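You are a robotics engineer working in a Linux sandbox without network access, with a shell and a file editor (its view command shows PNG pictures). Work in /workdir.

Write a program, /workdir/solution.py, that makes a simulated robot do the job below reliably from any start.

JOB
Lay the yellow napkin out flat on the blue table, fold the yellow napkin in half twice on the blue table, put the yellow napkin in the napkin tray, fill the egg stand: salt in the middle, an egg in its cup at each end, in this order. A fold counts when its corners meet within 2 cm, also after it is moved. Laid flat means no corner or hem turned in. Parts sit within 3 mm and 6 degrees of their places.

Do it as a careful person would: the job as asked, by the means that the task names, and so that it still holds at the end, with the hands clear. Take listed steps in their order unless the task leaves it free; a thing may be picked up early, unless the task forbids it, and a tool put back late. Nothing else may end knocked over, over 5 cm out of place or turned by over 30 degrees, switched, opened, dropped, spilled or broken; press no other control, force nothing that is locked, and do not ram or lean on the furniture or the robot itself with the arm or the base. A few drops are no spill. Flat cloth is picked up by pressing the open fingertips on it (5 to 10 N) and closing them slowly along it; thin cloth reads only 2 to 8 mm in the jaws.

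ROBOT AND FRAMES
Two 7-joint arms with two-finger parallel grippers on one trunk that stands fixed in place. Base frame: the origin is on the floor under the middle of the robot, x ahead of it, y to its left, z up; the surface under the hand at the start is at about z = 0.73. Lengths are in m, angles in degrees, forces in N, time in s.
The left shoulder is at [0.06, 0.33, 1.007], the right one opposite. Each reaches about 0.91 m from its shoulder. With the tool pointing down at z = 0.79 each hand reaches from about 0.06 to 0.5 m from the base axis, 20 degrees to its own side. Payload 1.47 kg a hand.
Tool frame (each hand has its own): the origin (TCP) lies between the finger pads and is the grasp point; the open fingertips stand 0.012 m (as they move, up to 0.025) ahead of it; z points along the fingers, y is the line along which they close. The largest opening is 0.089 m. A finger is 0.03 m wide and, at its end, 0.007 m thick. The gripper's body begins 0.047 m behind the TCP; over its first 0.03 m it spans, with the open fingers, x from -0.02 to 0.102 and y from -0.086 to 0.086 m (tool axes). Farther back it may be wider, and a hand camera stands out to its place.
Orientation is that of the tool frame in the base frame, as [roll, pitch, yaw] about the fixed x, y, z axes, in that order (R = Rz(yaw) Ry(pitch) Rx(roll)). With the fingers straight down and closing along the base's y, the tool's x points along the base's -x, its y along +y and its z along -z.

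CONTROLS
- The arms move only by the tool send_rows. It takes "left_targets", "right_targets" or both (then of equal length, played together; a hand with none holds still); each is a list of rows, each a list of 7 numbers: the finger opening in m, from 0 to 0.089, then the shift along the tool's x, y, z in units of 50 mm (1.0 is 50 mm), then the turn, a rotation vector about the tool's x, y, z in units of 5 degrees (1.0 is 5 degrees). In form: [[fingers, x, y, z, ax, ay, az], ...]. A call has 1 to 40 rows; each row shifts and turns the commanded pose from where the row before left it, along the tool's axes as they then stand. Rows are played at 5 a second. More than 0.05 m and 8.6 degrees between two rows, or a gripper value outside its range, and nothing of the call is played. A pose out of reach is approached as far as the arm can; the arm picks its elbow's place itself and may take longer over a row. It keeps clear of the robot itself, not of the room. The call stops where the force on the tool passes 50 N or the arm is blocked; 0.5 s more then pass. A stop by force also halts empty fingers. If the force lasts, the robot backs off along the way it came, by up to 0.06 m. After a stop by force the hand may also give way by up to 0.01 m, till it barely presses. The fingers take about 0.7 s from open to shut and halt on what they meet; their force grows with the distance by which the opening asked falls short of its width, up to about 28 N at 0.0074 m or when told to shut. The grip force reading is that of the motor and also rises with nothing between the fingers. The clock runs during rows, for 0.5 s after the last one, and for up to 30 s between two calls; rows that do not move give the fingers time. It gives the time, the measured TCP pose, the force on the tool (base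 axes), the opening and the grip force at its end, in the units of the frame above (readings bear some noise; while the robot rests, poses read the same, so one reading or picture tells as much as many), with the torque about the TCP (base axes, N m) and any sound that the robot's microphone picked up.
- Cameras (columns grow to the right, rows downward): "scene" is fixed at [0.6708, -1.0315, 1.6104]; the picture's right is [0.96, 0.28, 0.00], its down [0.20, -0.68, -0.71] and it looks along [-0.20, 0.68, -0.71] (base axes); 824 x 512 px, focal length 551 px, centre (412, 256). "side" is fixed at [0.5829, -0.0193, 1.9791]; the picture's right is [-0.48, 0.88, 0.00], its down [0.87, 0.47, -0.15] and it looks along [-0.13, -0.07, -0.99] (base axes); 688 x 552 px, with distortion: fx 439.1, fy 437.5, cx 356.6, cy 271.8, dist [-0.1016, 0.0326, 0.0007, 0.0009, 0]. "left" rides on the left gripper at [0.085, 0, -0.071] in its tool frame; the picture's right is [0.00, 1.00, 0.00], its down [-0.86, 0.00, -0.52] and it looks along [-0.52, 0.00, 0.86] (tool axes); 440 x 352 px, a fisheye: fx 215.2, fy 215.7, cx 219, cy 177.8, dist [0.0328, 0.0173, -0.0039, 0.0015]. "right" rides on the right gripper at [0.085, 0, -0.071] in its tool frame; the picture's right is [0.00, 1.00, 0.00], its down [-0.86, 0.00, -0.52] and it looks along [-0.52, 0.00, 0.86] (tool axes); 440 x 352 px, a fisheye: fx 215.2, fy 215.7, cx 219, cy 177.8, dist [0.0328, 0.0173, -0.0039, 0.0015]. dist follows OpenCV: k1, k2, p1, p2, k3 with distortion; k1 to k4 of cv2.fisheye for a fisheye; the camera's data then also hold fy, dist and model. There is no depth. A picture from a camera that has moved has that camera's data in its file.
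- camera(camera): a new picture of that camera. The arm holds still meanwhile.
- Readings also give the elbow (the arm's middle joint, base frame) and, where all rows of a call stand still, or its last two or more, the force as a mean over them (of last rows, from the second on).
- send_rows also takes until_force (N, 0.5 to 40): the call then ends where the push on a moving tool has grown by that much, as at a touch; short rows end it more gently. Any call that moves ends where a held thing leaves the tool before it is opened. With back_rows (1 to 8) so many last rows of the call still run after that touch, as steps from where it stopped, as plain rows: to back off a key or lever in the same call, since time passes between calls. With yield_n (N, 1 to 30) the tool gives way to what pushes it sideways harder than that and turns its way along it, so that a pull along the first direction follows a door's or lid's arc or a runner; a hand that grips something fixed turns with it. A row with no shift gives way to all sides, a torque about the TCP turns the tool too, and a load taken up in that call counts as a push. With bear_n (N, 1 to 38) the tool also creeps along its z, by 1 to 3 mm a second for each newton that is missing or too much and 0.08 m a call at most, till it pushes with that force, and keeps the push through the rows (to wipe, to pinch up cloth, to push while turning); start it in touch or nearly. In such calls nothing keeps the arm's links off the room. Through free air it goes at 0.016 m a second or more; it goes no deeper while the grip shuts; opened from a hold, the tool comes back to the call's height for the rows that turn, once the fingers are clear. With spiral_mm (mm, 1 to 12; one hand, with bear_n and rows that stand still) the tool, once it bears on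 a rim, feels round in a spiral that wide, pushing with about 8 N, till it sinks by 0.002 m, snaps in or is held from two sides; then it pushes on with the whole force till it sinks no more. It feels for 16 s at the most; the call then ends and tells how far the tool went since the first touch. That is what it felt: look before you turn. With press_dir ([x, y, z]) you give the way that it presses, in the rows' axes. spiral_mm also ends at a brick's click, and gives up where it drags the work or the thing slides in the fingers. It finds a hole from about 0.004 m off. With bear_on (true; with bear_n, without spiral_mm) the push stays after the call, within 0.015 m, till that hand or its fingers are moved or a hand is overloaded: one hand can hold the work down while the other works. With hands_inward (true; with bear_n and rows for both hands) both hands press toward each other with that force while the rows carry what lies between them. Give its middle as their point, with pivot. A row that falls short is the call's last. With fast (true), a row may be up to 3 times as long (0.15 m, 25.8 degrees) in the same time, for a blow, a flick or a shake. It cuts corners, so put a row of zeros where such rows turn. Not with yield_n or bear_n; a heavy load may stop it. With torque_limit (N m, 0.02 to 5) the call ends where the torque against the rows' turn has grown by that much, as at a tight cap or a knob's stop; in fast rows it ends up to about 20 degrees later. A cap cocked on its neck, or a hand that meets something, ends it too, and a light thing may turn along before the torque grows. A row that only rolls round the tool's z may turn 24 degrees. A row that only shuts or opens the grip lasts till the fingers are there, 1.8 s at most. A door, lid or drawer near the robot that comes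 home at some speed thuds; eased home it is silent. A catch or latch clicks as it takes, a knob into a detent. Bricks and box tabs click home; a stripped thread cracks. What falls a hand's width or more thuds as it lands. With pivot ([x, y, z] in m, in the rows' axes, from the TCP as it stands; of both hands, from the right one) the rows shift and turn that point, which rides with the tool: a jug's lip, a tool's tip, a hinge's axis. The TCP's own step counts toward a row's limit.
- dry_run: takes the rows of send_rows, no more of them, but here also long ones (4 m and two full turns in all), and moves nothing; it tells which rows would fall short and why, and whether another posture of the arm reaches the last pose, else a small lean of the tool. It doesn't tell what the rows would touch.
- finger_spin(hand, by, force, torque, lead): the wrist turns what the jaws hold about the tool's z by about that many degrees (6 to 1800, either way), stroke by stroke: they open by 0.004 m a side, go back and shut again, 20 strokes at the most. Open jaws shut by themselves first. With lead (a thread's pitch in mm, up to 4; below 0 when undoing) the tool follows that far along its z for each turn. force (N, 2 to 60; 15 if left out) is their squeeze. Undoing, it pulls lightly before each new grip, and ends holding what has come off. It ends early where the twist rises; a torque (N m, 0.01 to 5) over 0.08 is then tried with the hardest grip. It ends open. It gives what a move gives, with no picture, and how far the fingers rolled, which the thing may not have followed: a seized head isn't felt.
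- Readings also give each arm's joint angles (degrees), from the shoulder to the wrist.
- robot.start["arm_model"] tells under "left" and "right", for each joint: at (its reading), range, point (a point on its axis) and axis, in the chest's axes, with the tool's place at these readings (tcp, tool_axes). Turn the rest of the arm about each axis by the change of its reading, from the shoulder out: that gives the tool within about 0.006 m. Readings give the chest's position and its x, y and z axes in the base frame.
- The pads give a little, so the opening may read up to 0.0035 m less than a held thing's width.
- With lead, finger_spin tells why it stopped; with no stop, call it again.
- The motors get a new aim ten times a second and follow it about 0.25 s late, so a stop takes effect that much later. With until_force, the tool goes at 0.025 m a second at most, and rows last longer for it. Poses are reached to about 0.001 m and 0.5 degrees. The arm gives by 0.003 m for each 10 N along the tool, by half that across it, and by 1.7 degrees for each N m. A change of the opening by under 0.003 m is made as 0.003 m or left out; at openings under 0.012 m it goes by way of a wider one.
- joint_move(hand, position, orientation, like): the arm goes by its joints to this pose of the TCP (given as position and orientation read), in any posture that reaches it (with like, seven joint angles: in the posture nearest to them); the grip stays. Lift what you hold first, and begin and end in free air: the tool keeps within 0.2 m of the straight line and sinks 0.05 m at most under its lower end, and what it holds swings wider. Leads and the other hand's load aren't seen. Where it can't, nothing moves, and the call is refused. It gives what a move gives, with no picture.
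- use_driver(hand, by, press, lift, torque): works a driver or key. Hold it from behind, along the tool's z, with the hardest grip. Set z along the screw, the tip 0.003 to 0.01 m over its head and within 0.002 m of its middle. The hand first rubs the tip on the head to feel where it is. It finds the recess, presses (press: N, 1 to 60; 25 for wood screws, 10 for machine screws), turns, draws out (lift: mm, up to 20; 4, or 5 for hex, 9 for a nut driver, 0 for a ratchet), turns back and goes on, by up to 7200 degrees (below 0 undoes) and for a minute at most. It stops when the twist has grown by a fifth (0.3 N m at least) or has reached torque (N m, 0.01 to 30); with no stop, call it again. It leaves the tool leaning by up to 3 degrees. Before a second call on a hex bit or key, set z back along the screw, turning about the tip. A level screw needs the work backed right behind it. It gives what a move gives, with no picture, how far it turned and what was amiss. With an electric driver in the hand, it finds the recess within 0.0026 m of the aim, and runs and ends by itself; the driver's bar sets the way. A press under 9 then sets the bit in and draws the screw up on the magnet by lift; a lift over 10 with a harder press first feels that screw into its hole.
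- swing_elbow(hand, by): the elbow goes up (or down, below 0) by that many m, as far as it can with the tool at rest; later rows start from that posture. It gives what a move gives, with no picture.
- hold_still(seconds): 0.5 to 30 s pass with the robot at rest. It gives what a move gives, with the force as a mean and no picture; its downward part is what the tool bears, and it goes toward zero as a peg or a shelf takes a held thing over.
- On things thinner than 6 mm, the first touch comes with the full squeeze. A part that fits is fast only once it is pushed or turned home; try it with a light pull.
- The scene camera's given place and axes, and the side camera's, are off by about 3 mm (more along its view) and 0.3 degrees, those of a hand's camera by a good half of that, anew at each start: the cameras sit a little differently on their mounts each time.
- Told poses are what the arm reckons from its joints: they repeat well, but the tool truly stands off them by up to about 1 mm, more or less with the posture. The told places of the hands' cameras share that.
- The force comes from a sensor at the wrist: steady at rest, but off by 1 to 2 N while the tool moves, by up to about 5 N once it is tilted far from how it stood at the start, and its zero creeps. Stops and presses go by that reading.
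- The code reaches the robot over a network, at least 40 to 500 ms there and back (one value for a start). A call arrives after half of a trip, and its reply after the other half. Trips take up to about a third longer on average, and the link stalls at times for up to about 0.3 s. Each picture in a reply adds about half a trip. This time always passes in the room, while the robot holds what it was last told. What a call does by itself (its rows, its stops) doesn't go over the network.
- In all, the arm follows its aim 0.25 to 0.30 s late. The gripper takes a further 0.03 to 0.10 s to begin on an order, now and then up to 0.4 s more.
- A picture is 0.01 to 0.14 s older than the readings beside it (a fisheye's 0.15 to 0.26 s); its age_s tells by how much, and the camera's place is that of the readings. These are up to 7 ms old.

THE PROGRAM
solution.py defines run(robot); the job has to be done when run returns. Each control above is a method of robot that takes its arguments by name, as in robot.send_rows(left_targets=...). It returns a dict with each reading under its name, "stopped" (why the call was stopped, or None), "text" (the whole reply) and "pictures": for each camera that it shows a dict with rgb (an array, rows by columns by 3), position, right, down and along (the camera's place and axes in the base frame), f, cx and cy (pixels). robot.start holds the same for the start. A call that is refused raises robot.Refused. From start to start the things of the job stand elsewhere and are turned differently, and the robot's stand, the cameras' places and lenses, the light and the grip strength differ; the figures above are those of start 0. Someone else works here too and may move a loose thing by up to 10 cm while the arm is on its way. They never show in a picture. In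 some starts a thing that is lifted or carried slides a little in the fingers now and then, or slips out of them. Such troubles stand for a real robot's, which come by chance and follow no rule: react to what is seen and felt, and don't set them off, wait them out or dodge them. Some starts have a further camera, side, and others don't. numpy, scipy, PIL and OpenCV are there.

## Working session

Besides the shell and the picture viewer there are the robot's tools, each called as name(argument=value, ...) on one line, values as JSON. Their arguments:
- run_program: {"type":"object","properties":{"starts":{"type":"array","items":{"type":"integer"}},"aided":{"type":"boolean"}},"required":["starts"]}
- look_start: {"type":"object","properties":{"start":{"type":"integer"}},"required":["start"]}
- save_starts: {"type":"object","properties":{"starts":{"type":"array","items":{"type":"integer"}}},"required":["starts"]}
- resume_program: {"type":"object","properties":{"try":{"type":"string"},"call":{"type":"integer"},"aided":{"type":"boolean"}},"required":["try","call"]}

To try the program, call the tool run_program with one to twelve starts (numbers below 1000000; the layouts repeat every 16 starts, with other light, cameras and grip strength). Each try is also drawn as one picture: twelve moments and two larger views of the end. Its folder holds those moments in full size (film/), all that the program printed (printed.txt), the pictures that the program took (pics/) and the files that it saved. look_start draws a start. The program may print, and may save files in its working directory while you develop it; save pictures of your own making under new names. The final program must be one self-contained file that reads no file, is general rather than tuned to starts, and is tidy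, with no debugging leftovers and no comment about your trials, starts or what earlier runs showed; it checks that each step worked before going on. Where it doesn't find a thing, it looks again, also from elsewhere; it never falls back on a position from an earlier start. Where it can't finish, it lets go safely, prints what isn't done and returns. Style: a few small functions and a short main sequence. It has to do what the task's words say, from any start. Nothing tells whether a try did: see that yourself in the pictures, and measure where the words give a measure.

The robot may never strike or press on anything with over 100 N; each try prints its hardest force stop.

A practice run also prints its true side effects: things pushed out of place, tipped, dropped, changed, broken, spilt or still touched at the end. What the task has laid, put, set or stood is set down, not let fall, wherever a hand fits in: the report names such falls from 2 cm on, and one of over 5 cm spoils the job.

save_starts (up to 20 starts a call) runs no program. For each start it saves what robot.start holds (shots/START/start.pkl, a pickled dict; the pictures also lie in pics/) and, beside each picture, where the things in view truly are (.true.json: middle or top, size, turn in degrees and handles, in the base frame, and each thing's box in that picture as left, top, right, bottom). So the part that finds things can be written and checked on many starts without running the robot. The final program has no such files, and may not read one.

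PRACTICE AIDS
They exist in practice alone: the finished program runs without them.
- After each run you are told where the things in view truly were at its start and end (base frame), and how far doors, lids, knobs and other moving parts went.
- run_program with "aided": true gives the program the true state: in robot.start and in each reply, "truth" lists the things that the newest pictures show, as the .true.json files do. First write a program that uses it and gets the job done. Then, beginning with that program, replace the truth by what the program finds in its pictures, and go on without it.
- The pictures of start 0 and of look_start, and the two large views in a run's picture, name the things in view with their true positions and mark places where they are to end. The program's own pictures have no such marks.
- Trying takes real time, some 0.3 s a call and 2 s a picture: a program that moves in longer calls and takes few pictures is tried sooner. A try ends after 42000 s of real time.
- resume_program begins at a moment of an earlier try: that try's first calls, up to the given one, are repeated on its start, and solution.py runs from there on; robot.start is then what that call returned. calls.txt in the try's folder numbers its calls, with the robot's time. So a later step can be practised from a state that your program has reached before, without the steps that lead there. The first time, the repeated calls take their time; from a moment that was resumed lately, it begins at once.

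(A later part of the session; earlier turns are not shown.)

```bash
cd /workdir; cat src/h_fold.py
```

```text
# ---------------------------------------------------------------- sliding and folding

QUARTER = (CLOTH / 2 + 0.005,) * 2
OVERHANG = 0.029                        # of the napkin's end beyond the table's edge, to be taken by its faces
SAG = 0.008                             # slack that keeps the hands from pulling against each other
DEPTHS = np.array([0.036, 0.021])       # of the left and right fingertips under that end


def swept(corners, goal, spin, bow=np.zeros(2)):
    """The places that these points pass as their middle goes to the goal, bowing aside, and they turn about it."""
    middle = corners.mean(0)
    return np.array([middle + share * (goal - middle) + np.sin(np.pi * share) * bow + (corners - middle) @ turn(UP, share * spin)[:2, :2].T
                     for share in np.linspace(0, 1, 7)])


def room_along(table, stages):
    return table.room(np.concatenate([resample(stage, 60) for stage in stages])).min()


def push(arms, table, spots, yaws, opening, floor=0.0):
    """Presses on the napkin and takes it along, each hand through its spots and yaws; False if the arms cannot."""
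    def pose(stage, height):
        return {h: tips_at(xy[stage], height, reaching(h, at(xy[stage], TABLE + TIPS + height), yaws[h][stage]), opening) for h, xy in spots.items()}
    path = [pose(stage, floor) for stage in range(7)]
    if not all(is_clear(table, leg) for leg in path) or not arms.can(pose(0, 0.12), *path[::2]):
        return False
    if arms.travel(pose(0, 0.12)) or not bear_down(arms, path[0], 4):
        return False
    sunk = {h: UP * (arms.position(h)[2] - path[0][h][0][2]) for h in spots}
    arms.move(*({h: (p + sunk[h], axes) for h, (p, axes, _) in leg.items()} for leg in path[1:]), step=0.015, bear_n=4)
    arms.move({'step': 0.015, **{h: (arms.position(h) + UP * 0.03,) for h in spots}}, {h: (arms.position(h) + UP * 0.11,) for h in spots})
    truth(arms, 'slid')
    return True


def slide(arms, table, outline, way, centre, spins):
    """Brings the napkin to this centre with both hands and turns it by one of the spins; gives that spin."""
    corners = outline.facing(-way)
    shift = (centre - corners.mean(0)) @ way
    for spin in spins:
        goal = centre + (max(0, table.front + 0.02 - swept(corners, centre, spin)[-1, :, 0].min()), 0)
        routes = [swept(corners, goal, spin, bow) for bow in sorted(np.mgrid[-0.09:0.04:0.03, -0.04:0.05:0.02].reshape(2, -1).T, key=np.linalg.norm)]
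        stages = max(routes, key=lambda route: min(0.012, room_along(table, route), route[..., 0].min() - table.front))
        depths = (0.6, 0.4) if spin < -30 else (0.7 if shift > 0 else 0.2,) * 2
        spots = {h: np.array([(1 - depth) * side, (1 - depth) * (1 - side), depth * (1 - side), depth * side]) @ stages
                 for h, depth, side in zip(HANDS, depths, (0.88, 0.12))}
        log('SLIDE', spin, goal - corners.mean(0))
        if push(arms, table, spots, {h: 180 * SIDE[h] + spin * np.linspace(-0.5, 0.5, 7) for h in HANDS}, 0.012):
            return spin
    raise Failed('there is no room to slide the napkin')


def choose_lane(table, patch, width, yaws):
    """The point on the table's front edge and the yaw from which a strip of this width has the most room."""
    def merit(lane):
        y, yaw = lane
        strip = box((table.front, y) + 0.12 * heading(yaw), (0.24, width), yaw)
        return min(0.025, table.room(resample(strip, 80)).min()) - 0.05 * abs(y - patch.centre[1]) - 0.0003 * abs(yaw)
    y, yaw = max(itertools.product(patch.centre[1] + np.linspace(-0.05, 0.05, 21), yaws), key=merit)
    return np.array([table.front, y]), yaw


class Hem(Bar):
    """Two pinches, with the cameras outward, near the ends of one hem."""
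    hang, trail = CLOTH - HEM_BITE, 0.234

    def __init__(self, grips, inset):
        super().__init__(grips)
        self.insets = np.array([inset, inset])

    def landing(self, lower, yaw):
        """Poses that let the held corners down on these two and leave them."""
        return self.laying(lower.mean(0) + 0.018 * heading(yaw) - 0.0015 * heading(yaw + 90), yaw, -heading(yaw), ((0.02, 0.017),), LOOSEN, 0.013)


class Clamps:
    """Both hands, pointing down and inward from the sides, with the napkin's overhanging end between their pads."""
    hands, yaw, hang, trail, insets = HANDS, 0.0, 0.32, 0.214, DEPTHS + 0.005

    def __init__(self, front, sides, pitches):
        tips = sides - DEPTHS * (1, -1)
        self.front, self.pitches = front, dict(zip(HANDS, pitches))
        self.middle, self.span = np.array([front - 0.02, tips.mean()]), tips[0] - tips[1] - 0.02

    def hand_pose(self, hand, middle, height, yaw, opening, out):
        """A hand with the tip of its lower pad so high and so far out; it leans back when it is high in front of the table."""
        lean = 40 * ramp(self.front - middle[0], -0.04, 0.03) * ramp(height, 0.05, 0.15)
        pitch = self.pitches[hand] - 10 * (hand == 'left' and out < 0.06) * ramp(height, -0.012, 0.006)
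        axes = turn(UP, yaw) @ turn((0, 1, 0), lean) @ turn((SIDE[hand], 0, 0), pitch - 90) @ down(180)
        tip = at(middle + SIDE[hand] * (self.span / 2 + out) * heading(yaw + 90), TABLE + height)
        return tip - (TIPS - 0.014 * (opening / OPEN) ** 3) * axes[:, 2] + SIDE[hand] * opening / 2 * axes[:, 1], axes, opening

    def pose(self, middle, height, yaw, opening=0.0, out=0.0):
        return {h: self.hand_pose(h, middle, height, yaw, opening, out) for h in HANDS}

    def taking(self):
        """Poses that bring the lower fingers down beside the end, one after the other in under it, and shut the upper ones on it."""
        above, beside, rising = (0.02, 0.09, 0.06, 0.05), (-0.005, 0.02, 0.055, 0.05), (-0.005, -0.008, 0.01, 0.045)
        stages = {'left': (above, beside, (-0.005, -0.044, 0.06, 0.08), (-0.005, -0.044, 0.018, 0.085), rising, rising),
                  'right': (above, beside, (-0.005, -0.026, 0.04, 0.056), (-0.005, -0.026, 0.04, 0.056), (-0.005, -0.026, 0.015, 0.056), rising)}
        legs = [[self.hand_pose(h, self.middle + (ahead, 0), height, 0, opening, out) for ahead, height, out, opening in stages[h]] for h in HANDS]
        return [dict(zip(HANDS, leg)) for leg in zip(*legs)] + [self.pose(self.middle, 0.007, 0, opening) for opening in (0.035, 0)]

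    def landing(self, lower, yaw):
        """Poses that let the held corners down on these two, going by the open side, and leave them."""
        end = lower[0] - (self.span / 2 + 0.041) * heading(yaw + 90) + 0.006 * heading(yaw)
        stages = (0.04, 0.03, 0, 0), (0.015, 0.018, 0, 0), (0, 0.016, 0, 0), (0, 0.016, 0.02, 0), (0, 0.018, 0.02, 0.03), (0, 0.035, 0.02, 0.052), (0, 0.12, 0.02, 0.052)
        return [self.pose(end + ahead * heading(yaw), height, yaw, opening, out) for ahead, height, opening, out in stages]


def doubling(bar, edge, yaw, out):
    """Where the free end comes to lie, and the poses that hang it so far out over the table's edge, drag it there and turn back."""
    way, skew = heading(yaw), bar.span / 2 * abs(np.sin(np.radians(yaw)))
    end, start = edge + (0.03 + skew) * way, edge - (out + skew) * way
    forth = [(start, bar.hang + 0.01), (start, 0.18 if out > 0 else bar.hang), (end + 0.02 * way, 0.15 if out > 0 else bar.hang - 0.04)]
    back = [(end + ahead * way, height) for ahead, height in ((bar.trail, 0.13), (0.165, 0.125), (0.12, 0.1), (0.08, 0.068))]
    return end, [bar.pose(xy, height, yaw) for xy, height in forth + back]


def lower_corners(bar, end, yaw):
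    return end + np.outer((bar.span / 2 + bar.insets) * (1, -1), heading(yaw + 90))


def near_corners(arms, table, expected, way):
    """Both near corners, each seen by the hand beside it; one that is not seen is placed by the other."""
    seen = [near_corner(arms, table, h, xy, way) for h, xy in zip(HANDS, expected)]
    log('corners', *seen, 'expected', np.array(expected))
    shifts = [xy - place for xy, place in zip(seen, expected) if xy is not None]
    return expected + np.array(shifts) if shifts else None


def double(arms, table, bar, over, edge, yaw, out):
    """Hangs the napkin from the bar, lays its lower half down and the upper half back on it, corner on corner."""
    start = doubling(bar, edge, yaw, out)[1][0]
    arms.move(*lifting(bar, over, edge, yaw, bar.hang)[:-1], start, step=0.04)
    truth(arms, 'hung')
    log('hung', *(arms.state[h + '_force'] for h in HANDS))
    if isinstance(bar, Hem):
        stretch(arms, bar, np.mean([p + TIPS * axes[:, 2] for p, axes, _ in start.values()], 0)[:2], bar.hang + 0.01, yaw, bar.span + 0.025)
    end, legs = doubling(bar, edge, yaw, out)
    arms.move(*legs, {'rows': 2}, step=0.035)
    lower = near_corners(arms, table, lower_corners(bar, end, yaw), heading(yaw))
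    truth(arms, 'look')
    lower = lower_corners(bar, end, yaw) if lower is None else lower
    lay(arms, bar.landing(lower, np.clip(bearing(lower[0] - lower[1]) - 90, yaw - 8, yaw + 8)))
    truth(arms, 'released')
    shot(arms, 'left', 'afterleft'), shot(arms, 'right', 'afterright')


def hem_between(table, corners, inset):
    """The pinches for the hem between these two corners, the left one first; None if the hands have no room there."""
    along = unit(corners[1] - corners[0])
    sites = [Site(0, xy + SIDE[h] * inset * along, normal(along), 1.0, 1.0) for h, xy in zip(HANDS, corners)]
    grips = [grip for h, site in zip(HANDS, sites) for _, grip in grips_at(table, h, site, HEM_BITE) if abs(grip.yaw) > 200]
    return Hem(grips, inset) if len(grips) == 2 else None


def plan_first_fold(arms, table, outline, corners, edge, yaw):
    """The pinches and the distance in front of the table with which the arms can fold from this hem; None if they cannot."""
    for inset, out in itertools.product((0.018, 0.025), (0.04, 0.02, -0.02)):
        bar = hem_between(table, corners, inset)
        if bar:
            end, legs = doubling(bar, edge, yaw, out)
            if bar.can(arms, table, lifting(bar, outline.middle, edge, yaw, bar.hang) + legs + bar.landing(lower_corners(bar, end, yaw), yaw)):
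                return bar, out


def fold_first(arms, table, patch, outline):
    """Folds the flat napkin in half, with its crease on the far side, or else slides it to where the hands get at its near hem."""
    corners, lane = outline.facing(-patch.away), choose_lane(table, patch, CLOTH, range(-12, 13, 4))
    plan = plan_first_fold(arms, table, outline, corners, *lane)
    if not plan or not approach(arms, patch, plan[0]):
        skew = wrapped(bearing(corners[0] + corners[3] - corners[1] - corners[2]) - 90 - patch.yaw)
        slide(arms, table, outline, patch.away, patch.point(0.01, 0), [-skew, 0])
        return
    bar, out = plan
    seen = near_corners(arms, table, corners[:2], heading(bar.yaw))
    if seen is not None and np.abs(seen - corners[:2]).max() < 0.03:
        bar = hem_between(table, seen, bar.insets[0]) or bar
        mark(outline, bar)
        log('FOLD out', out, 'lane', *lane, 'span', bar.span)
        truth(arms, 'before')
        if not pinch(arms, bar):
            double(arms, table, bar, outline.middle, *lane, out)


def front_edge(view, rough):
    """The x of the table's front edge, from a view whose camera stood behind it; the blue's blur reaches a little beyond it."""
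    near = np.abs(view.xy[:, 0, 0] - rough) < 0.02
    blue = np.exp(view.light - view.yellow)[near]
    bare = (np.abs(view.red + view.yellow)[near][-6:].max(0) < 0.16) & (blue[-6:].min(0) > 0.6)
    if near.sum() < 35 or bare.sum() < 100:
        return rough
    return view.xy[near, 0, 0][ndimage.gaussian_filter1d(np.diff(blue[:, bare].mean(1)), 1.5).argmax()] + 0.0035


def straightened(outline):
    """The corners of the half-folded napkin, the near left one first, as they would be if its near end did not droop."""
    corners = outline.facing(-heading(0))
    return np.r_[corners[:1:-1] - (CLOTH + 0.004) * unit(corners[2:].sum(0) - corners[:2].sum(0)), corners[2:]]


def overhang(arms, table, patch, corners):
    """Slides the half-folded napkin square to the table's front edge, till its near end hangs over."""
    edge, _ = choose_lane(table, patch, CLOTH - 0.03, [0])
    spin = 90 - bearing(corners[0] + corners[3] - corners[1] - corners[2])
    turned = swept(corners, corners.mean(0), spin)[-1]
    stages = swept(corners, corners.mean(0) + edge - (OVERHANG + turned[0, 0], turned[:2, 1].mean()), spin)
    log('OVERHANG', spin, edge, stages[0])
    for depth in (0.28, 0.45):
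        spots = {h: np.array([(1 - depth) * side, (1 - depth) * (1 - side), depth * (1 - side), depth * side]) @ stages for h, side in zip(HANDS, (0.88, 0.12))}
        if push(arms, table, spots, {h: 270 * SIDE[h] + spin * np.linspace(-0.5, 0.5, 7) for h in HANDS}, 0.012):
            return
    raise Failed("there is no room to slide the napkin over the table's edge")


def plan_second_fold(arms, table, sides):
    """The flattest clamps, and the distance in front of the table, with which the arms can fold between these sides."""
    for pitches, out in itertools.product(((48, 55), (55, 55), (55, 62), (62, 66)), (0.045, 0.03)):
        bar = Clamps(table.front, sides, pitches)
        end, legs = doubling(bar, bar.middle + (0.02, 0), 0, out)
        legs = bar.taking() + legs + bar.landing(lower_corners(bar, end, 0), 0)[2::3]
        if all(is_clear(table, {h: leg[h]}) for leg in legs for h in HANDS) and arms.can(*legs):
            return bar, out
    raise Failed("there is no room to take the napkin at the table's edge")


def fold_second(arms, table, patch, outline):
    """Folds the half-folded napkin, whose crease is on the right, again, or else slides it to where its end can be taken."""
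    corners = straightened(outline)
    log('over', table.front - corners[:2, 0])
    if (np.abs(table.front - OVERHANG - corners[:2, 0]) > (0.007, 0.012)).any():
        return overhang(arms, table, patch, corners)
    across = outline.rim[np.abs(outline.rim[:, 0] - table.front - 0.015) < 0.01, 1]
    bar, out = plan_second_fold(arms, table, np.array([across.max() - 0.002, across.min() + 0.002]))
    log('FOLD out', out, bar.pitches, bar.middle, 'span', bar.span)
    above, beside, below, under, *rising, raised, shut = bar.taking()
    truth(arms, 'before')
    stopped = arms.travel(above) or not is_unmoved(arms, 'left', outline, corners[0] + (0.06, 0))
    stopped = stopped or arms.move(beside) or arms.move(below, under, step=0.006, until_force=15)
    log('under', *(arms.state[h + '_force'] for h in HANDS))
    stopped = stopped or arms.move(*rising, raised, {**shut, 'rows': 6}, {'rows': 1}, step=0.008)
    truth(arms, 'shut')
    log('shut', *(arms.state[h + '_force'] for h in HANDS))
    if stopped or len(holding(arms, HANDS)) < 2:
        arms.move(*[raised] * (not stopped), beside, above, step=0.02)
    else:
        bar.span -= SAG
        arms.move(bar.pose(bar.middle + (0.008, 0), 0.045, 0), step=0.015)
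        log('lift', *(arms.state[h + '_force'] for h in HANDS))
        peek(arms, HANDS, 'lift')
        double(arms, table, bar, bar.middle + (0.08, 0), bar.middle + (0.02, 0), 0, out)


def fold_in_half(arms, table, patch, outline, fold, folds):
    """Works at a fold till the napkin's outline is no longer that of so many folds; gives its outline then."""
    for attempt in range(5):
        table.front = front_edge(outline.view, table.front)
        fold(arms, table, patch, outline)
        outline = view_napkin(arms, table, patch.centre)
        if outline.misfit(folds) > 0.03:
            break
    return outline


def fold_twice(arms, table, patch, outline):
    """Folds the flat napkin toward the robot, turns its crease to the right and folds it again; gives its outline then."""
    outline = fold_in_half(arms, table, patch, outline, fold_first, 0)
    log('HALF', outline.misfit(1), outline.sides, outline.blunt)
    if outline.misfit(1) > 0.015:
        return outline
    slide(arms, table, outline, patch.away, patch.centre, (-85, -75, -60))
    return fold_in_half(arms, table, patch, view_napkin(arms, table, patch.centre), fold_second, 1)


def shake_out(arms, table, patch, outline):
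    """Opens a badly folded napkin by lifting its top layer alone, which a light pinch inside the near left corner takes."""
    for attempt in range(3):
        corner = outline.nearest(outline.middle + (-0.3, 0.3))
        inside = corner + 0.04 * unit(outline.middle - corner)
        sites = [Site(0, inside - 0.015 * way, way, 0.0, 0.0) for way in CIRCLE[::15]]
        choices = [(-cost, Bar([grip], patch.yaw), False) for site in sites for cost, grip in grips_at(table, 'left', site, 0.026)]
        spread(arms, table, patch, outline, *choose_bar(arms, table, patch, outline, choices, False), force=4)
        outline = view_napkin(arms, table, patch.centre)
        log('UNFOLD', outline.misfit(1), outline.misfit(2))
        if min(outline.misfit(1), outline.misfit(2)) > 0.035:
            break
    return outline


def fold_napkin(arms, table, patch):
    """Lays the napkin flat and folds it twice, anew if the folds are not true; gives its outline."""
    outline = view_napkin(arms, table, patch.centre)
    for slack in (0.013, 0.016, 0.02, 0.03):
        if min(outline.misfit(1), outline.misfit(2)) < 0.035 and slack > 0.013:
            outline = shake_out(arms, table, patch, outline)
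        outline = fold_twice(arms, table, patch, lay_flat(arms, table, patch, outline))
        log('QUARTER', outline.misfit(2), outline.sides, outline.blunt)
        inspect(arms, outline)
        slack = 0.03 if arms.state['time'] > 420 else slack  # debug
        if outline.misfit(2) < slack:
            return outline
        if slack == 0.03: break  # debug
    raise Failed('the napkin is not folded neatly')


# ---------------------------------------------------------------- stowing

TRAY_FLOOR = 0.233
TOW_BITE = 0.04
TRAIL = 0.135           # from the towing fingers to the part of the napkin that drags


def nudge(arms, table, outline, yaw, goal, spin, floor=0.0):
    """Slides and turns the folded napkin, whose closed corner points along this yaw, with the right hand alone."""
    middle = outline.corners.mean(0)
    spots = swept(middle + np.outer((-0.015, 0.015), heading(yaw)), goal, spin)[:, 0]
    yaws = (yaw + spin / 2 + 90) % 180 - 270 + spin * np.linspace(-0.5, 0.5, 7)
    log('NUDGE', goal - middle, spin)
    NUDGED[:] = goal, yaw + spin  # debug
    return push(arms, table, {'right': spots}, {'right': yaws}, 0.055, floor)


def closed_corner(outline, yaw):
    """The folded napkin's corner that points about along this yaw, and the yaw of its diagonal."""
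    corners = outline.corners
    corner = corners[np.argmax(corners @ heading(yaw))]
    return corner, yaw + wrapped(bearing(corner - corners.mean(0)) - yaw)


def entries(tray):
    """The yaws at which the napkin may be towed into the tray, each with its cost."""
    return [(wrapped(tray.yaw + 45 + 90 * k) + askew, abs(askew) * 2) for k in range(4) for askew in range(-18, 19, 6)]


def line_up(arms, table, outline, yaw):
    """Slides the folded napkin to where a nearly straight tow leads into the tray; gives its yaw there."""
    tray, middle, choices = table.one('tray'), outline.corners.mean(0), []
    for (entry, cost), bend, distance in itertools.product(entries(tray), range(-40, 41, 10), (0.3, 0.33, 0.36)):
        goal, spin = tray.xy - distance * heading(entry + bend * 0.6), wrapped(entry + bend - yaw)
        cost += abs(bend) + 0.1 * abs(spin) + 50 * np.linalg.norm(goal - middle) + 500 * max(0, goal[0] - 0.62)
        choices.append((cost, goal, spin))

    def has_room(choice):
        _, goal, spin = choice
        stages = swept(box(middle, QUARTER, yaw + 45), goal, spin)
        return stages[-1, :, 0].min() > table.front + 0.01 and table.room(goal + 0.12 * heading(yaw + spin)) > 0.025 and room_along(table, stages[1:]) > 0.005
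    for cost, goal, spin in itertools.islice(filter(has_room, sorted(choices, key=lambda choice: choice[0])), 8):
        log('LINE', cost, goal)
        if nudge(arms, table, outline, yaw, goal, spin):
            return yaw + spin
    return yaw


def towing(start, yaw, end, entry):
    """The fingers' places and the napkin's yaws as it is towed on a smooth curve from the start to the end."""
    t, a, b = np.linspace(0, 1, 21)[:, None], start - TRAIL * heading(yaw), end - TRAIL * heading(entry)
    third = np.linalg.norm(b - a) / 3
    trail = (1 - t) ** 3 * a + 3 * t * (1 - t) * ((1 - t) * (a + third * heading(yaw)) + t * (b - third * heading(entry))) + t ** 3 * b
    yaws = yaw + wrapped(bearing(np.gradient(trail, axis=0, edge_order=2).T) - yaw)
    return trail + TRAIL * heading(yaws).T, yaws


def tow(arms, table, patch, outline, yaw):
    """Raises the folded napkin by the corner from which all its layers hang and tows it over the tray's rim; gives its yaw then."""
    (corner, yaw), tray = closed_corner(outline, yaw), table.one('tray')
    site, choices = Site(0, outline.nearest(corner), -heading(yaw), 1.0, 1.0), []
    for entry, cost in entries(tray):
        path, yaws = towing(site.xy + TOW_BITE * site.inward, yaw, tray.xy + (0.126 - TOW_BITE) * heading(entry), entry)
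        choices += [(cost + np.abs(np.diff(yaws)).sum(), path, yaws, Bar([grip], yaw)) for _, grip in grips_at(table, 'right', site, TOW_BITE)]
    for cost, path, yaws, bar in sorted(choices, key=lambda choice: choice[0])[:16]:
        gone = np.r_[0, np.cumsum(np.linalg.norm(np.diff(path, axis=0), axis=1))]
        heights = np.minimum(0.09, np.minimum(0.03 + 1.5 * gone, 0.013 + 0.9 * (gone[-1] - gone)))
        legs = [bar.pose(*stage) for stage in zip(path[1:-1], heights[1:], yaws[1:])] + bar.laying(path[-1], yaws[-1], heading(yaws[-1]), (), LOOSEN, 0.008)
        if all(map(bar.can_turn, yaws, path)) and bar.can(arms, table, legs[:-5:2] + legs[-5:]):
            mark(outline, bar)
            log('STOW', 'tray', tray.xy, tray.yaw, 'cost', cost, 'yaws', yaws[0], yaws[-1], 'final', wrapped(yaws[-1] - tray.yaw) % 90)
            if not (approach(arms, patch, bar) and is_unmoved(arms, 'right', outline, bar.middle)) or pinch(arms, bar):
                return yaw
            truth(arms, 'lifted')
            arms.move(*legs[:-6], step=0.025)
            lay(arms, legs[-6:])
            truth(arms, 'stowed')
            return yaws[-1]
    raise Failed('there is no room to tow the napkin into the tray')


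def find_tray(arms, table, outline):
    """The tray: looked for anew while it is bare, and fitted by its rim in the napkin's view once the napkin covers it."""
    tray = table.one('tray')
    if tray.gap(outline.rim).min() > 0:
        table.survey(arms, {'right': ['tray']})
    else:
        vars(tray).update(vars(refine(outline.view, likeness(outline.view, 'tray') * table.on_top(outline.view.xy), tray)[1]))
    return table.one('tray')


def square_up(arms, table, outline, yaw, over):
    """Slides the folded napkin's open corner into the tray's corner and so far beyond, where the rim evens its layers."""
    tray, middle = table.one('tray'), outline.corners.mean(0)
    spin = 45 - (yaw - tray.yaw) % 90
    sides = heading(yaw + np.array([-45, 45]))
    rim = (outline.rim - middle) @ sides
    reach = -rim[(rim < -0.045).all(1)].min(0)
    log('SQUARE', over, spin, reach, TRAY_FLOOR / 2 + (middle - tray.xy) @ heading(yaw + spin + np.array([-45, 45])) - reach)
    return nudge(arms, table, outline, yaw, tray.xy - heading(yaw + spin + np.array([-45, 45])) @ (TRAY_FLOOR / 2 + over - reach), spin, 0.006)


def stow(arms, table, patch, outline):
    """Puts the folded napkin in the tray and sees that it lies within the rim."""
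    yaw, lined_up = -45, False
    for attempt in range(7):
        tray, yaw = find_tray(arms, table, outline), closed_corner(outline, yaw)[1]
        out = tray.gap(outline.rim).max()
        log('IN TRAY', out, 'yaw', yaw, (yaw - tray.yaw) % 90, outline.middle - tray.xy)
        if out < (-0.009 if attempt < 4 else 0):
            in_tray(arms, yaw)
            square_up(arms, table, outline, yaw, 0.008)
            deeper(arms, table, yaw)
            return
        if out < 0.05:
            nudge(arms, table, outline, yaw, tray.xy, 45 - (yaw - tray.yaw) % 90, 0.006)
        elif lined_up or tray.gap(outline.rim).min() < 0:
            yaw = tow(arms, table, patch, outline, yaw)
        else:
            yaw, lined_up = line_up(arms, table, outline, yaw), True
        outline = view_napkin(arms, table, arms.position('right')[:2], TABLE + 0.01)
    raise Failed('the napkin is not in the tray')
```

```bash
cd /workdir; cat src/g_cloth.py src/f_napkin.py
```

```text
# ---------------------------------------------------------------- handling cloth

HELD = 0.0011           # the jaws read more than this with cloth between them
MARGIN = 0.008          # from the cloth's edge to the finger that starts outside it
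HEM_BITE = 0.026
# Ways to let go: the opening, then the hand's distances from the end and its heights as it leaves.
STROKE = 0.03, (-0.013, 0.003), (-0.05, 0.003), (-0.05, 0.04), (-0.05, 0.11)
LOOSEN = 0.045, (-0.019, 0.004), (-0.019, 0.012), (-0.019, 0.04), (-0.019, 0.11)
LEANS = Rotation.from_euler('YX', sorted(itertools.product(range(-25, 46, 5), (0, -4, 4, -8, 8)),
                                         key=lambda lean: abs(lean[0]) + 4 * abs(lean[1])), degrees=True).as_matrix()


def tips_at(xy, height, axes, opening):
    """The pose that puts the fingertips over this place, with the hand's lowest point so high above the table."""
    p = at(xy, 0) - TIPS * axes[:, 2]
    return p + UP * (TABLE + height - hand_points(p, axes, opening)[:, 2].min()), axes, opening


class Grip:
    """A pinch across the cloth's edge: one finger starts just outside it, the other stands a bite inside."""

    def __init__(self, hand, site, yaw, bite):
        self.hand, self.site, self.yaw, self.bite = hand, site, yaw, bite
        self.opening, self.start, self.xy = bite + MARGIN, site.xy + site.inward * (bite - MARGIN) / 2, site.xy + site.inward * bite
        self.beyond, choices = self.xy + 0.3 * self.opening * site.inward, down(yaw) @ LEANS
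        reached = np.all([in_reach(hand, at(xy, TABLE) - TIPS * choices[..., 2], choices) for xy in (self.start, self.beyond)], 0)
        self.axes, self.reached = choices[reached.argmax()], reached.any()

    def pose(self, xy, height, opening):
        """The hand over this place; of leaning fingers, the low corners count."""
        return tips_at(xy - self.axes[:2, 0] * np.clip(-0.03 * self.axes[2, 0], -0.01, 0.01), height, self.axes, opening)

    def open(self, height):
        return self.pose(self.start, height, self.opening)

    def shut(self, height):
        return self.pose(self.xy, height, 0.0)

    def lifted(self):
        return self.pose(self.beyond, 0.025, 0.0)

    def cost(self, table):
        room, outer = table.leeway(hand_points(*self.open(0))), self.site.xy - MARGIN * self.site.inward
        if not self.reached or room < 0.002 or outer[0] < table.front + 0.006:
            return np.inf
        return 4 * abs(self.axes[2, 1]) + 0.6 * abs(self.axes[2, 0]) + 60 * max(0, 0.009 - room)


def grips_at(table, hand, site, bite):
    """The ways in which this hand can pinch at a site, each with its cost."""
    yaws = SIDE[hand] * ((SIDE[hand] * (bearing(site.inward) + 90) + 5) % 180 - 5 + np.array([0, 180]))
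    grips = [Grip(hand, site, yaw, bite) for yaw in yaws if abs(yaw) < 335 and wrist_allows(hand, site.xy, yaw)]
    return [(cost, grip) for cost, grip in ((grip.cost(table), grip) for grip in grips) if cost < np.inf]


class Bar:
    """One or two grips that move as a whole; facing along its yaw, the left hand is on the left."""

    def __init__(self, grips, yaw=None):
        self.grips, self.hands = grips, [g.hand for g in grips]
        self.middle, self.span = np.mean([g.xy for g in grips], 0), np.linalg.norm(grips[0].xy - grips[-1].xy)
        self.yaw = (bearing(grips[0].xy - grips[1].xy) + 90) % 360 - 180 if yaw is None else yaw

    def each(self, pose):
        return {g.hand: pose(g) for g in self.grips}

    def pose(self, middle, height, yaw, opening=0.0):
        """The hands with the bar's middle over this place."""
        def pose(g):
            xy = middle + turn(UP, yaw - self.yaw)[:2, :2] @ unit(g.xy - self.middle) * self.span / 2
            return tips_at(xy, height, reaching(g.hand, at(xy, TABLE + TIPS + height), g.yaw + yaw - self.yaw), opening)
        return self.each(pose)

    def is_roomy(self):
        """Whether the two hands and the cameras that lie between them keep apart."""
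        cameras = sum(max(0, SIDE[g.hand] * heading(g.yaw - self.yaw)[1]) for g in self.grips)
        return abs(self.yaw) < 115 and self.span > 0.12 + max(0.05 * cameras, 0.03 * cameras + 0.085 * ramp(abs(self.yaw), 40, 80))

    def can_turn(self, yaw, xy):
        return all(-8 < SIDE[g.hand] * (g.yaw + yaw - self.yaw) < 335 and wrist_allows(g.hand, xy, g.yaw + yaw - self.yaw) for g in self.grips)

    def laying(self, end, yaw, way, path, release, floor=0.0):
        """Poses that lead along this way to the end and let go there."""
        opening, *leaving = release
        return [self.pose(end - back * way, floor + height, yaw, width)
                for steps, width in (((*path, (0, 0.005)), 0.0), (leaving, opening)) for back, height in steps]

    def can(self, arms, table, legs):
        """Whether the hands reach the cloth and then these poses, clear of each other and of the things."""
        above, on = (self.each(lambda g: g.open(height)) for height in (0.12, 0))
        return all(is_clear(table, leg) for leg in (on, *legs)) and arms.can(above, on, self.each(Grip.lifted), *legs[:-3])


def is_clear(table, poses):
    """Whether hands in these poses are clear of the things and of each other."""
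    bodies = [hand_points(*pose) for pose in poses.values()]
    return table.leeway(np.concatenate(bodies)) > 0.002 and (len(bodies) == 1 or spatial.distance.cdist(*bodies).min() > 0.012)


def holding(arms, hands):
    return [h for h in hands if arms.width(h) > HELD]


def let_go(arms, hands):
    arms.move({'rows': 2, **{h: (None, None, 0.035) for h in hands}}, {'step': 0.02, **{h: (arms.position(h) + UP * 0.04,) for h in hands}},
              {h: (at(arms.position(h), max(CLEAR, arms.position(h)[2] + 0.04)),) for h in hands})


def approach(arms, patch, bar):
    """Brings the bar's hands over their sites, and the other hand out of the way. Gives whether they got there."""
    make_room(arms, patch, bar)
    return not arms.travel(bar.each(lambda g: g.open(0.12)))


def make_room(arms, patch, bar):
    for hand in set(HANDS) - set(bar.hands):
        arms.travel({hand: (at(arms.position(hand), max(arms.position(hand)[2] + 0.03, CLEAR)), None, OPEN)}, {hand: aside(hand, patch.centre)})


def bear_down(arms, poses, force):
    """Lowers the hands to poses on the table and presses; False, with the hands raised, if they meet something on the way."""
    def lifted(height):
        return {h: (p + UP * height, *rest) for h, (p, *rest) in poses.items()}
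    if not arms.move(lifted(0.03)):
        arms.move(lifted(0.004), step=0.005, until_force=8)
    if max(np.linalg.norm(arms.position(h) - pose[0]) for h, pose in poses.items()) > 0.013:
        log('BLOCKED', [arms.position(h) - pose[0] for h, pose in poses.items()])
        arms.move(lifted(0.12))
        return False
    arms.move({'rows': 5, **{h: () for h in poses}}, bear_n=force)
    return True


def pinch(arms, bar, force=10):
    """Presses on the cloth, gathers it between the fingers and lifts it a little. Gives the grips that failed, and then lets go."""
    if not bear_down(arms, bar.each(lambda g: g.open(0)), force):
        return bar.grips
    closing = bar.each(lambda g: (arms.position(g.hand) + at(g.xy - g.start, 0), None, 0.0))
    arms.move({'rows': round(bar.grips[0].opening / 0.005), **closing}, bear_n=force)
    widths = np.array([arms.width(h) for h in bar.hands])
    arms.move(bar.each(lambda g: g.lifted()[:1]), step=0.012)
    log('pinch', [(g.hand[0], np.round(g.xy, 3).tolist(), round(g.yaw), np.round(g.axes[2, :2], 2).tolist()) for g in bar.grips], widths, np.array([arms.width(h) for h in bar.hands]))
    failed = [g for g in bar.grips if not HELD < arms.width(g.hand) < 0.02]
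    if failed:
        arms.move(bar.each(lambda g: g.shut(0.012)[:2]), step=0.015)
        arms.move({**bar.each(lambda g: g.open(0.012)), 'rows': 4}, {**bar.each(lambda g: g.open(0.04)), 'step': 0.02}, bar.each(lambda g: g.open(0.12)))
    return failed


def lifting(bar, over, goal, yaw, hang):
    """Poses that raise the napkin over this place and take it, turning, to the goal."""
    stages = (0.7 * bar.middle + 0.3 * over, 0.4, 0), (0.3 * bar.middle + 0.4 * over + 0.3 * goal, 0.8, 0.25), ((over + goal) / 2, 1, 0.6), (goal, 1, 1)
    return [bar.pose(xy, share * (hang + 0.01), bar.yaw + part * (yaw - bar.yaw)) for xy, share, part in stages]


def stretch(arms, bar, middle, height, yaw, span):
    """Draws the hands apart to this span, or till the cloth between them is taut."""
    if span > bar.span + 0.006:
        bar.span = span
        arms.move(bar.pose(middle, height, yaw), step=0.005, until_force=2)
        tips = [arms.position(h) + TIPS * arms.axes(h)[:, 2] for h in HANDS]
        bar.span = min(span, np.linalg.norm(tips[0] - tips[1]) - 0.005 * bool(arms.state['stopped']))
    log('stretched', bar.span, [arms.width(h) for h in HANDS])


def lay(arms, legs):
    *path, end, opened, stroked, raised, clear = legs
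    arms.move(*path, {**end, 'step': 0.015}, {'rows': 1}, step=0.035)
    log('tips', np.array([arms.position(h) + TIPS * arms.axes(h)[:, 2] for h in end]), [arms.width(h) for h in end])
    log('forces', *(arms.state[h + '_force'] for h in end), *(arms.state[h + '_torque'] for h in end), *(arms.position(h) - end[h][0] for h in end))
    arms.move({**opened, 'rows': 2}, {'rows': 1})
    log('opened', *(arms.position(h) - opened[h][0] for h in end), *(arms.state[h + '_force'] for h in end))
    LAST_TEXT[:] = [arms.state['text']]
    arms.move({**stroked, 'step': 0.01}, {**raised, 'step': 0.02}, clear)


# ---------------------------------------------------------------- laying the napkin out

def spreading(table, patch, bar, whole, toward):
    """How far the napkin hangs from this bar, where the bar starts to lay it in the patch, and its poses from there.

    It is laid toward the robot, or else away from it, so that its free end is drawn over the table's front edge.
    """
    hang = np.hypot(CLOTH, 0 if whole else CLOTH - 2 * INSET - bar.span) - bar.grips[0].bite
    side = sum(SIDE[g.hand] * g.site.corner for g in bar.grips) * max(0, 0.12 - bar.span / 2) * (bar.span > 0)
    if toward:
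        way, end = -patch.away, patch.point(0.025 - CLOTH / 2, 0)
        path = (hang + 0.04, hang + 0.01), (hang - 0.04, hang - 0.04), (0.04, 0.03)
    else:
        way, end = patch.away, patch.point(min(hang + 0.01 - CLOTH / 2, 0.76 - patch.centre[0]), side)
        back = min(hang + 0.08, end[0] - table.front + 0.04)
        path = (back, hang + 0.01), (back - 0.02, hang - 0.08), (0.04, 0.03)
    trails_inward = cloth_ahead(bar) * (way @ patch.away) < 0
    return hang, end - path[0][0] * way, bar.laying(end, patch.yaw, way, path, LOOSEN if trails_inward else STROKE)


def cloth_ahead(bar):
    """1 if the cloth lies ahead of the bar's grips, -1 if it lies behind them."""
    return np.mean([g.site.inward for g in bar.grips], 0) @ heading(bar.yaw)


def bars(table, patch, outline, avoid, chance):
    """Ways to take hold of the napkin: (how much it promises to open it, the bar, whether that holds a whole hem)."""
    sites, bite = outline.sites(), 0.04 if outline.spread < 0.35 else 0.032 if outline.spread < 0.75 else HEM_BITE
    luck = [chance() - 1.5 * sum(np.linalg.norm(s.xy - xy) < 0.02 for xy in avoid)
            - 0.4 * ramp((s.xy - patch.centre) @ patch.away, 0.06, 0.14) * (1 - s.corner) for s in sites]
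    options = {h: [grips_at(table, h, site, bite) for site in sites] for h in HANDS}
    for i, j in itertools.combinations(range(len(sites)), 2):
        if 0.12 < np.linalg.norm(sites[i].xy - sites[j].xy) < 0.35:
            worth, whole = outline.worth(sites[i], sites[j])
            for left, right in ((i, j), (j, i)):
                for (cost, a), (more, b) in itertools.product(options['left'][left], options['right'][right]):
                    bar = Bar([a, b])
                    if bar.is_roomy() and bar.can_turn(patch.yaw, patch.centre):
                        yield worth + luck[i] + luck[j] - cost - more - abs(bar.yaw) / 200 - 0.2 * whole * cloth_ahead(bar), bar, whole
    for hand, (i, site) in itertools.product(HANDS, enumerate(sites)):
        for cost, grip in options[hand][i]:
            yield 0.8 * site.corner + 0.3 * site.tip + luck[i] - cost - 0.5, Bar([grip], patch.yaw), False


def choose_bar(arms, table, patch, outline, choices, may_come_back):
    """The best of these bars that the arms can work, whether it holds a whole hem, and whether to lay toward the robot."""
    budget = {1: 8, 2: 24}
    for merit, bar, whole in sorted(choices, key=lambda choice: -choice[0]):
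        toward = may_come_back and whole and cloth_ahead(bar) > 0.5
        if budget[len(bar.grips)] and is_clear(table, bar.each(lambda g: g.open(0))):
            budget[len(bar.grips)] -= 1
            hang, start, legs = spreading(table, patch, bar, whole, toward)
            if bar.can(arms, table, lifting(bar, outline.middle, start, patch.yaw, hang) + legs):
                log('BAR', merit, 'whole' if whole else '', 'toward' if toward else '', round(bar.yaw), bar.span, [round(float(g.site.corner), 2) for g in bar.grips], 'facing', cloth_ahead(bar), budget)
                mark(outline, bar)
                return bar, whole, toward
    raise Failed('there is no room to take hold of the napkin')


def spread(arms, table, patch, outline, bar, whole=False, toward=False, force=10):
    """Lifts the napkin, draws it taut and lays it down. Gives the grips that failed to take hold."""
    failed = pinch(arms, bar, force) if approach(arms, patch, bar) else bar.grips
    if failed:
        return failed
    hang, start, _ = spreading(table, patch, bar, whole, toward)
    arms.move(*lifting(bar, outline.middle, start, patch.yaw, hang), step=0.04)
    if len(holding(arms, bar.hands)) == 2:
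        stretch(arms, bar, start, hang + 0.01, patch.yaw, CLOTH - 2 * INSET if whole else min(bar.span + 0.2, CLOTH - 0.012))
    lay_down(arms, table, patch, bar, whole, toward)
    return []


def lay_down(arms, table, patch, bar, whole, toward):
    """Lays the napkin in the patch with those of the bar's hands that still hold it."""
    held = [g for g in bar.grips if g.hand in holding(arms, bar.hands)]
    if not held:
        return let_go(arms, bar.hands)
    if len(held) < len(bar.grips):
        log('LOST ONE')
        bar, whole, toward = Bar(held, bar.yaw), False, False
        make_room(arms, patch, bar)
    lay(arms, spreading(table, patch, bar, whole, toward)[2])


def smooth(arms, table, patch, outline, corner):
    """Strokes a turned-in corner outward with one finger while the other holds the cloth."""
    site = Site(0, corner, unit(outline.middle - corner), 1.0, 1.0)
    for cost, grip in sorted((pair for h in HANDS for pair in grips_at(table, h, site, 0.06)), key=lambda pair: pair[0]):
        shut, opened, above = ({grip.hand: pose} for pose in (grip.shut(0), grip.open(0), grip.shut(0.12)))
        if is_clear(table, shut) and arms.can(above, shut, opened):
            make_room(arms, patch, Bar([grip], patch.yaw))
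            truth(arms, 'rough')
            if not arms.travel(above) and bear_down(arms, shut, 4):
                arms.move({grip.hand: (arms.position(grip.hand) + at(grip.start - grip.xy, 0), None, grip.opening), 'rows': 9}, bear_n=4)
                arms.move({grip.hand: grip.open(0.03), 'step': 0.015}, {grip.hand: grip.open(0.12)})
            truth(arms, 'smooth')
            return


def lay_flat(arms, table, patch, outline):
    """Spreads the napkin again and again till it lies flat; gives its outline."""
    avoid, toward, rng = [], False, np.random.default_rng(0)
    for attempt in range(10):
        if outline.is_flat(0.02) and outline.spread > 0.96 and outline.blunt.max() > 0.007:
            log('SMOOTH', outline.corners, outline.blunt)
            for corner in outline.corners[outline.blunt > 0.007]:
                smooth(arms, table, patch, outline, corner)
            outline = view_napkin(arms, table, patch.centre)
        if outline.is_flat(0.002 * max(1, attempt - 2)):
            return outline
        choices = bars(table, patch, outline, avoid, lambda: rng.uniform(0, 0.2))
        bar, whole, toward = choose_bar(arms, table, patch, outline, choices, not toward)
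        failed = spread(arms, table, patch, outline, bar, whole, toward)
        avoid, toward = (avoid + [g.site.xy for g in failed], False) if failed else ([], toward)
        outline = view_napkin(arms, table, patch.centre)
    raise Failed('the napkin does not lie flat')


# ---------------------------------------------------------------- reading the napkin

STRIPE = 0.025
STRIPE_MARGINS = (0.017, 0.042)         # between the outer stripes and their hems
INSET = 0.015                           # from a corner to the middle of the fingers
TIP_DEPTH = 0.0043                      # how much of a corner's tip is averaged to place it

# A place to pinch: its index on the rim, how surely it is a corner of the cloth, and how far it stands out.
Site = collections.namedtuple('Site', 'index xy inward corner tip')


def normal(v):
    return np.array([-v[1], v[0]])


def meeting(p, u, q, v):
    """Where the line through p along u meets the line through q along v."""
    return p + u * cross(q - p, v) / cross(u, v)


def quadrangle(rim):
    """The corners of the four lines that fit a rim best, counterclockwise."""
    rough = cv2.boxPoints(cv2.minAreaRect(rim.astype(np.float32))).astype(float)
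    rough = rough[::1 if cross(rough[1] - rough[0], rough[2] - rough[1]) > 0 else -1]
    lines = []
    for a, b in zip(rough, np.roll(rough, -1, 0)):
        along, inward = unit(b - a), normal(unit(b - a))
        s, d = ((rim - (a + b) / 2) @ np.c_[along, inward]).T
        side = (np.abs(s) < 0.36 * np.linalg.norm(b - a)) & (d < d.mean())
        slope, depth = stats.siegelslopes(d[side][::3], s[side][::3]) if side.sum() > 9 else (0, 0)
        lines.append(((a + b) / 2 + depth * inward, along + np.clip(slope, -0.8, 0.8) * inward))
    return np.array([meeting(*last, *line) for last, line in zip(lines[-1:] + lines, lines)])


class Outline:
    """The napkin as seen from above: its rim and the quadrangle that fits it, counterclockwise, and its white stripes."""

    def __init__(self, view, mask):
        self.view, self.rim = view, trace(view, mask)
        self.middle, self.corners = view.xy[mask].mean(0), quadrangle(self.rim)
        self.sides = np.linalg.norm(np.roll(self.corners, -1, 0) - self.corners, axis=1)
        self.blunt = spatial.distance.cdist(self.corners, self.rim).min(1)
        self.spread = cv2.contourArea(self.rim.astype(np.float32)) / CLOTH ** 2
        self.white = (view.yellow < 0.66 * np.percentile(view.yellow[mask], 70)).astype(np.float32)
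        back, ahead = self.rim - np.roll(self.rim, 14, 0), np.roll(self.rim, -14, 0) - self.rim
        self.bend = np.degrees(np.arctan2(cross(back, ahead), (back * ahead).sum(1)))
        self.tips = np.flatnonzero((self.bend == ndimage.maximum_filter1d(self.bend, 25, mode='wrap')) & (self.bend > 33))

    def nearest(self, xy):
        return self.rim[np.linalg.norm(self.rim - xy, axis=1).argmin()]

    def walk(self, i, way):
        return self.rim[(i + way * np.arange(400)) % len(self.rim)]

    def stripe_beside(self, points, inward):
        """How well a stripe runs along these points at one of the margins that it keeps from a hem."""
        near = np.linspace(0.002, 0.006, 3)
        margins = np.add.outer(STRIPE_MARGINS, (-0.002, 0, 0.002)).reshape(-1, 1, 1, 1)
        inner, outer = (self.view.sample(self.white, points + (margins + offsets[:, None, None]) * inward).mean((1, 2))
                        for offsets in (np.r_[near, STRIPE - near], np.r_[-near, STRIPE + near]))
        return (inner - outer).max()

    def corner(self, i):
        """How surely a tip is a corner of the cloth: square, with a stripe along one of its hems."""
        ahead, back = self.walk(i, 1), self.walk(i, -1)
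        flanks = unit(ahead[40] - ahead[8]), unit(back[40] - back[8])
        if abs(flanks[0] @ flanks[1]) > 0.32:
            return 0.0
        apex = meeting(ahead[8], flanks[0], back[8], flanks[1])
        match = max(self.stripe_beside(apex + np.outer(np.arange(0.008, 0.06, 0.003), a), b) for a, b in (flanks, flanks[::-1]))
        return ramp(match, 0.45, 0.7) * ramp(np.linalg.norm(apex - self.rim[i]), 0.016, 0.007)

    def hem(self, i, j):
        """How surely the rim from i to j is one hem: straight, with the stripes beside it or square to it."""
        count, chord = (j - i) % len(self.rim), self.rim[j] - self.rim[i]
        straight = ramp(np.linalg.norm(chord) * 1000 / max(count, 1), 0.88, 0.96)
        if not straight or not 80 < count < 370:
            return 0.0
        points, inward = self.walk(i, 1)[6:count - 6:4], normal(unit(chord))
        band = self.view.sample(self.white, points + np.arange(0.005, 0.05, 0.004)[:, None, None] * inward)
        square = band.mean(0).var() / (band.var() + 0.02)
        return straight * max(0.15, ramp(self.stripe_beside(points, inward), 0.25, 0.6), 0.8 * ramp(square, 0.4, 0.7))

    def sites(self):
        sites, step = [], round(INSET * 1000)
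        for i in self.tips:
            ahead, back, corner, tip = self.walk(i, 1), self.walk(i, -1), self.corner(i), ramp(self.bend[i], 30, 100)
            sites += [Site(i, flank[step], way * normal(unit(flank[42] - flank[6])), corner, 0.6 * tip) for way, flank in ((1, ahead), (-1, back))]
            if self.bend[i] > 55:
                sites.append(Site(i, ahead[0], unit(ahead[25] + back[25] - 2 * ahead[0]), corner, tip))
        for i in range(0, len(self.rim), 18):
            if np.abs(np.roll(self.bend, 16 - i)[:33]).max() < 33:
                sites.append(Site(i, self.rim[i], normal(unit(self.walk(i, 1)[14] - self.walk(i, -1)[14])), 0.0, 0.0))
        return sites

    def worth(self, a, b):
        """How much holding these two sites promises to open the napkin, and whether they end one whole hem."""
        a, b = (a, b) if (b.index - a.index) % len(self.rim) < len(self.rim) / 2 else (b, a)
        chord, hem = self.rim[b.index] - self.rim[a.index], self.hem(a.index, b.index)
        length, across = np.linalg.norm(chord), ramp(min(s.inward @ normal(unit(chord)) for s in (a, b)), 0.5, 0.9)
        whole = hem * across * ramp(length, CLOTH - 0.03, CLOTH - 0.012) * (length < CLOTH + 0.015) * ramp(min(a.tip, b.tip), 0.2, 0.4)
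        doubled = hem * min(a.corner, b.corner) * (length < CLOTH - 0.03)
        ends = sum(0.8 * s.corner + 0.3 * s.tip for s in (a, b)) * (1 - 0.7 * doubled)
        return ends + min(length, 0.33) / 0.3 + (1.5 * hem + 2 * whole) * (0.7 + 0.3 * across), whole > 0.3

    def facing(self, way):
        """The corners, counterclockwise, beginning with the side that faces this way."""
        return np.roll(self.corners, -np.argmax(cross(way, np.roll(self.corners, -1, 0) - self.corners) / self.sides), 0)

    def is_flat(self, slack=0.0):
        return self.spread > 0.95 - 3 * slack and self.sides.min() > CLOTH - 0.016 - slack and self.blunt.max() < 0.009 + slack

    def misfit(self, folds):
        """How far the rim is from the rectangle that so many true folds leave."""
        excess = np.sort(self.sides) - CLOTH / np.repeat([1 + (folds > 0), 1 + (folds > 1)], 2) - 0.003
        return max(excess.max(), -0.6 * excess.min(), self.blunt.max(), 0.1 * (0.97 - self.spread * 2 ** folds))


def aside(hand, xy):
    return at((0.38, xy[1] + SIDE[hand] * 0.3), 1.06), down(270 * SIDE[hand]), OPEN


def view_napkin(arms, table, xy, z=TABLE):
    """Looks from above, and again from elsewhere while the napkin is not wholly in view."""
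    others = [table.spot(0.2, 0.5), table.spot(0.2, 0.25), table.spot(0.2, 0.75)]
    for attempt in range(5):
        xy = np.clip(xy, table.spot(0.1, 0.8), table.spot(0.26, 0.25))
        arms.settle({'right': eye(xy, 0.42, -270), 'left': aside('left', (0, min(xy[1], table.left - 0.4)))})
        view = Overhead(arms.picture('right'), xy, 0.32, z)
        mask = napkin_mask(view, table.things) & (view.xy[..., 0] > table.front - 0.03)
        if mask.sum() < 3000:
            xy = others[attempt % 3]
            continue
        outline = Outline(view, mask)
        note(arms, outline)
        if np.abs(outline.rim[:, 1] - xy[1]).max() < 0.22 or np.abs(outline.middle[1] - xy[1]) < 0.03:
            return outline
        xy = outline.middle
    raise Failed('the napkin is not in view')


def calibrate_right(arms, xy):
    """Finds how the right camera sits on its mount: its error turns with the hand, the napkin does not."""
    views = []
    for yaw, half in ((-90, 0.1), (-270, 0.085)):
        p = at(np.clip(xy, (0.4, -0.4), (0.52, -0.1)) + 0.085 * heading(yaw), 1.06)
        arms.travel({'right': (p, down(yaw), OPEN)})
        views.append(Overhead(arms.picture('right'), xy, half).yellow)
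    match = ndimage.zoom(cv2.matchTemplate(*views, cv2.TM_CCOEFF_NORMED), 121 / 31, order=3)
    shift = (np.array(np.unravel_index(match.argmax(), match.shape)) - 60) / 4000
    if match.max() > 0.8:
        arms.lens_offset['right'] += down(-270).T @ at(shift, 0) / 2
    log('lens right', arms.lens_offset['right'] * 1000, match.max())


def near_corner(arms, table, hand, expected, way):
    """The napkin's corner beside this hand, at the end from which this way leads; None if it is not near the place."""
    view = Overhead(arms.picture(hand), expected, 0.11)
    inward, steps = -SIDE[hand] * normal(way), np.arange(-0.05, 0.08, 0.001)
    cloth = view.sample(napkin_mask(view, table.things).astype(np.float32), expected + steps[:, None, None] * way + steps[:, None] * inward) > 0.5
    if cloth.any():
        weights = cloth * np.exp(-np.add.outer(steps, steps) / TIP_DEPTH)
        tip = np.array([weights.sum(1), weights.sum(0)]) @ steps / weights.sum() - TIP_DEPTH
        return expected + tip[0] * way + tip[1] * inward if np.abs(tip).max() < 0.04 else None


def is_unmoved(arms, hand, outline, xy):
    """Whether this hand's camera shows the napkin's rim near this place where the outline has it."""
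    view = Overhead(arms.picture(hand), xy, 0.09)
    drawn, near = view.covered(outline.rim), np.linalg.norm(view.xy - xy, axis=-1) < 0.045
    seen = napkin_mask(view) & near
    overlap = (drawn & seen).sum() / (drawn & near | seen).sum()
    log('unmoved', overlap)
    return overlap > 0.6
```

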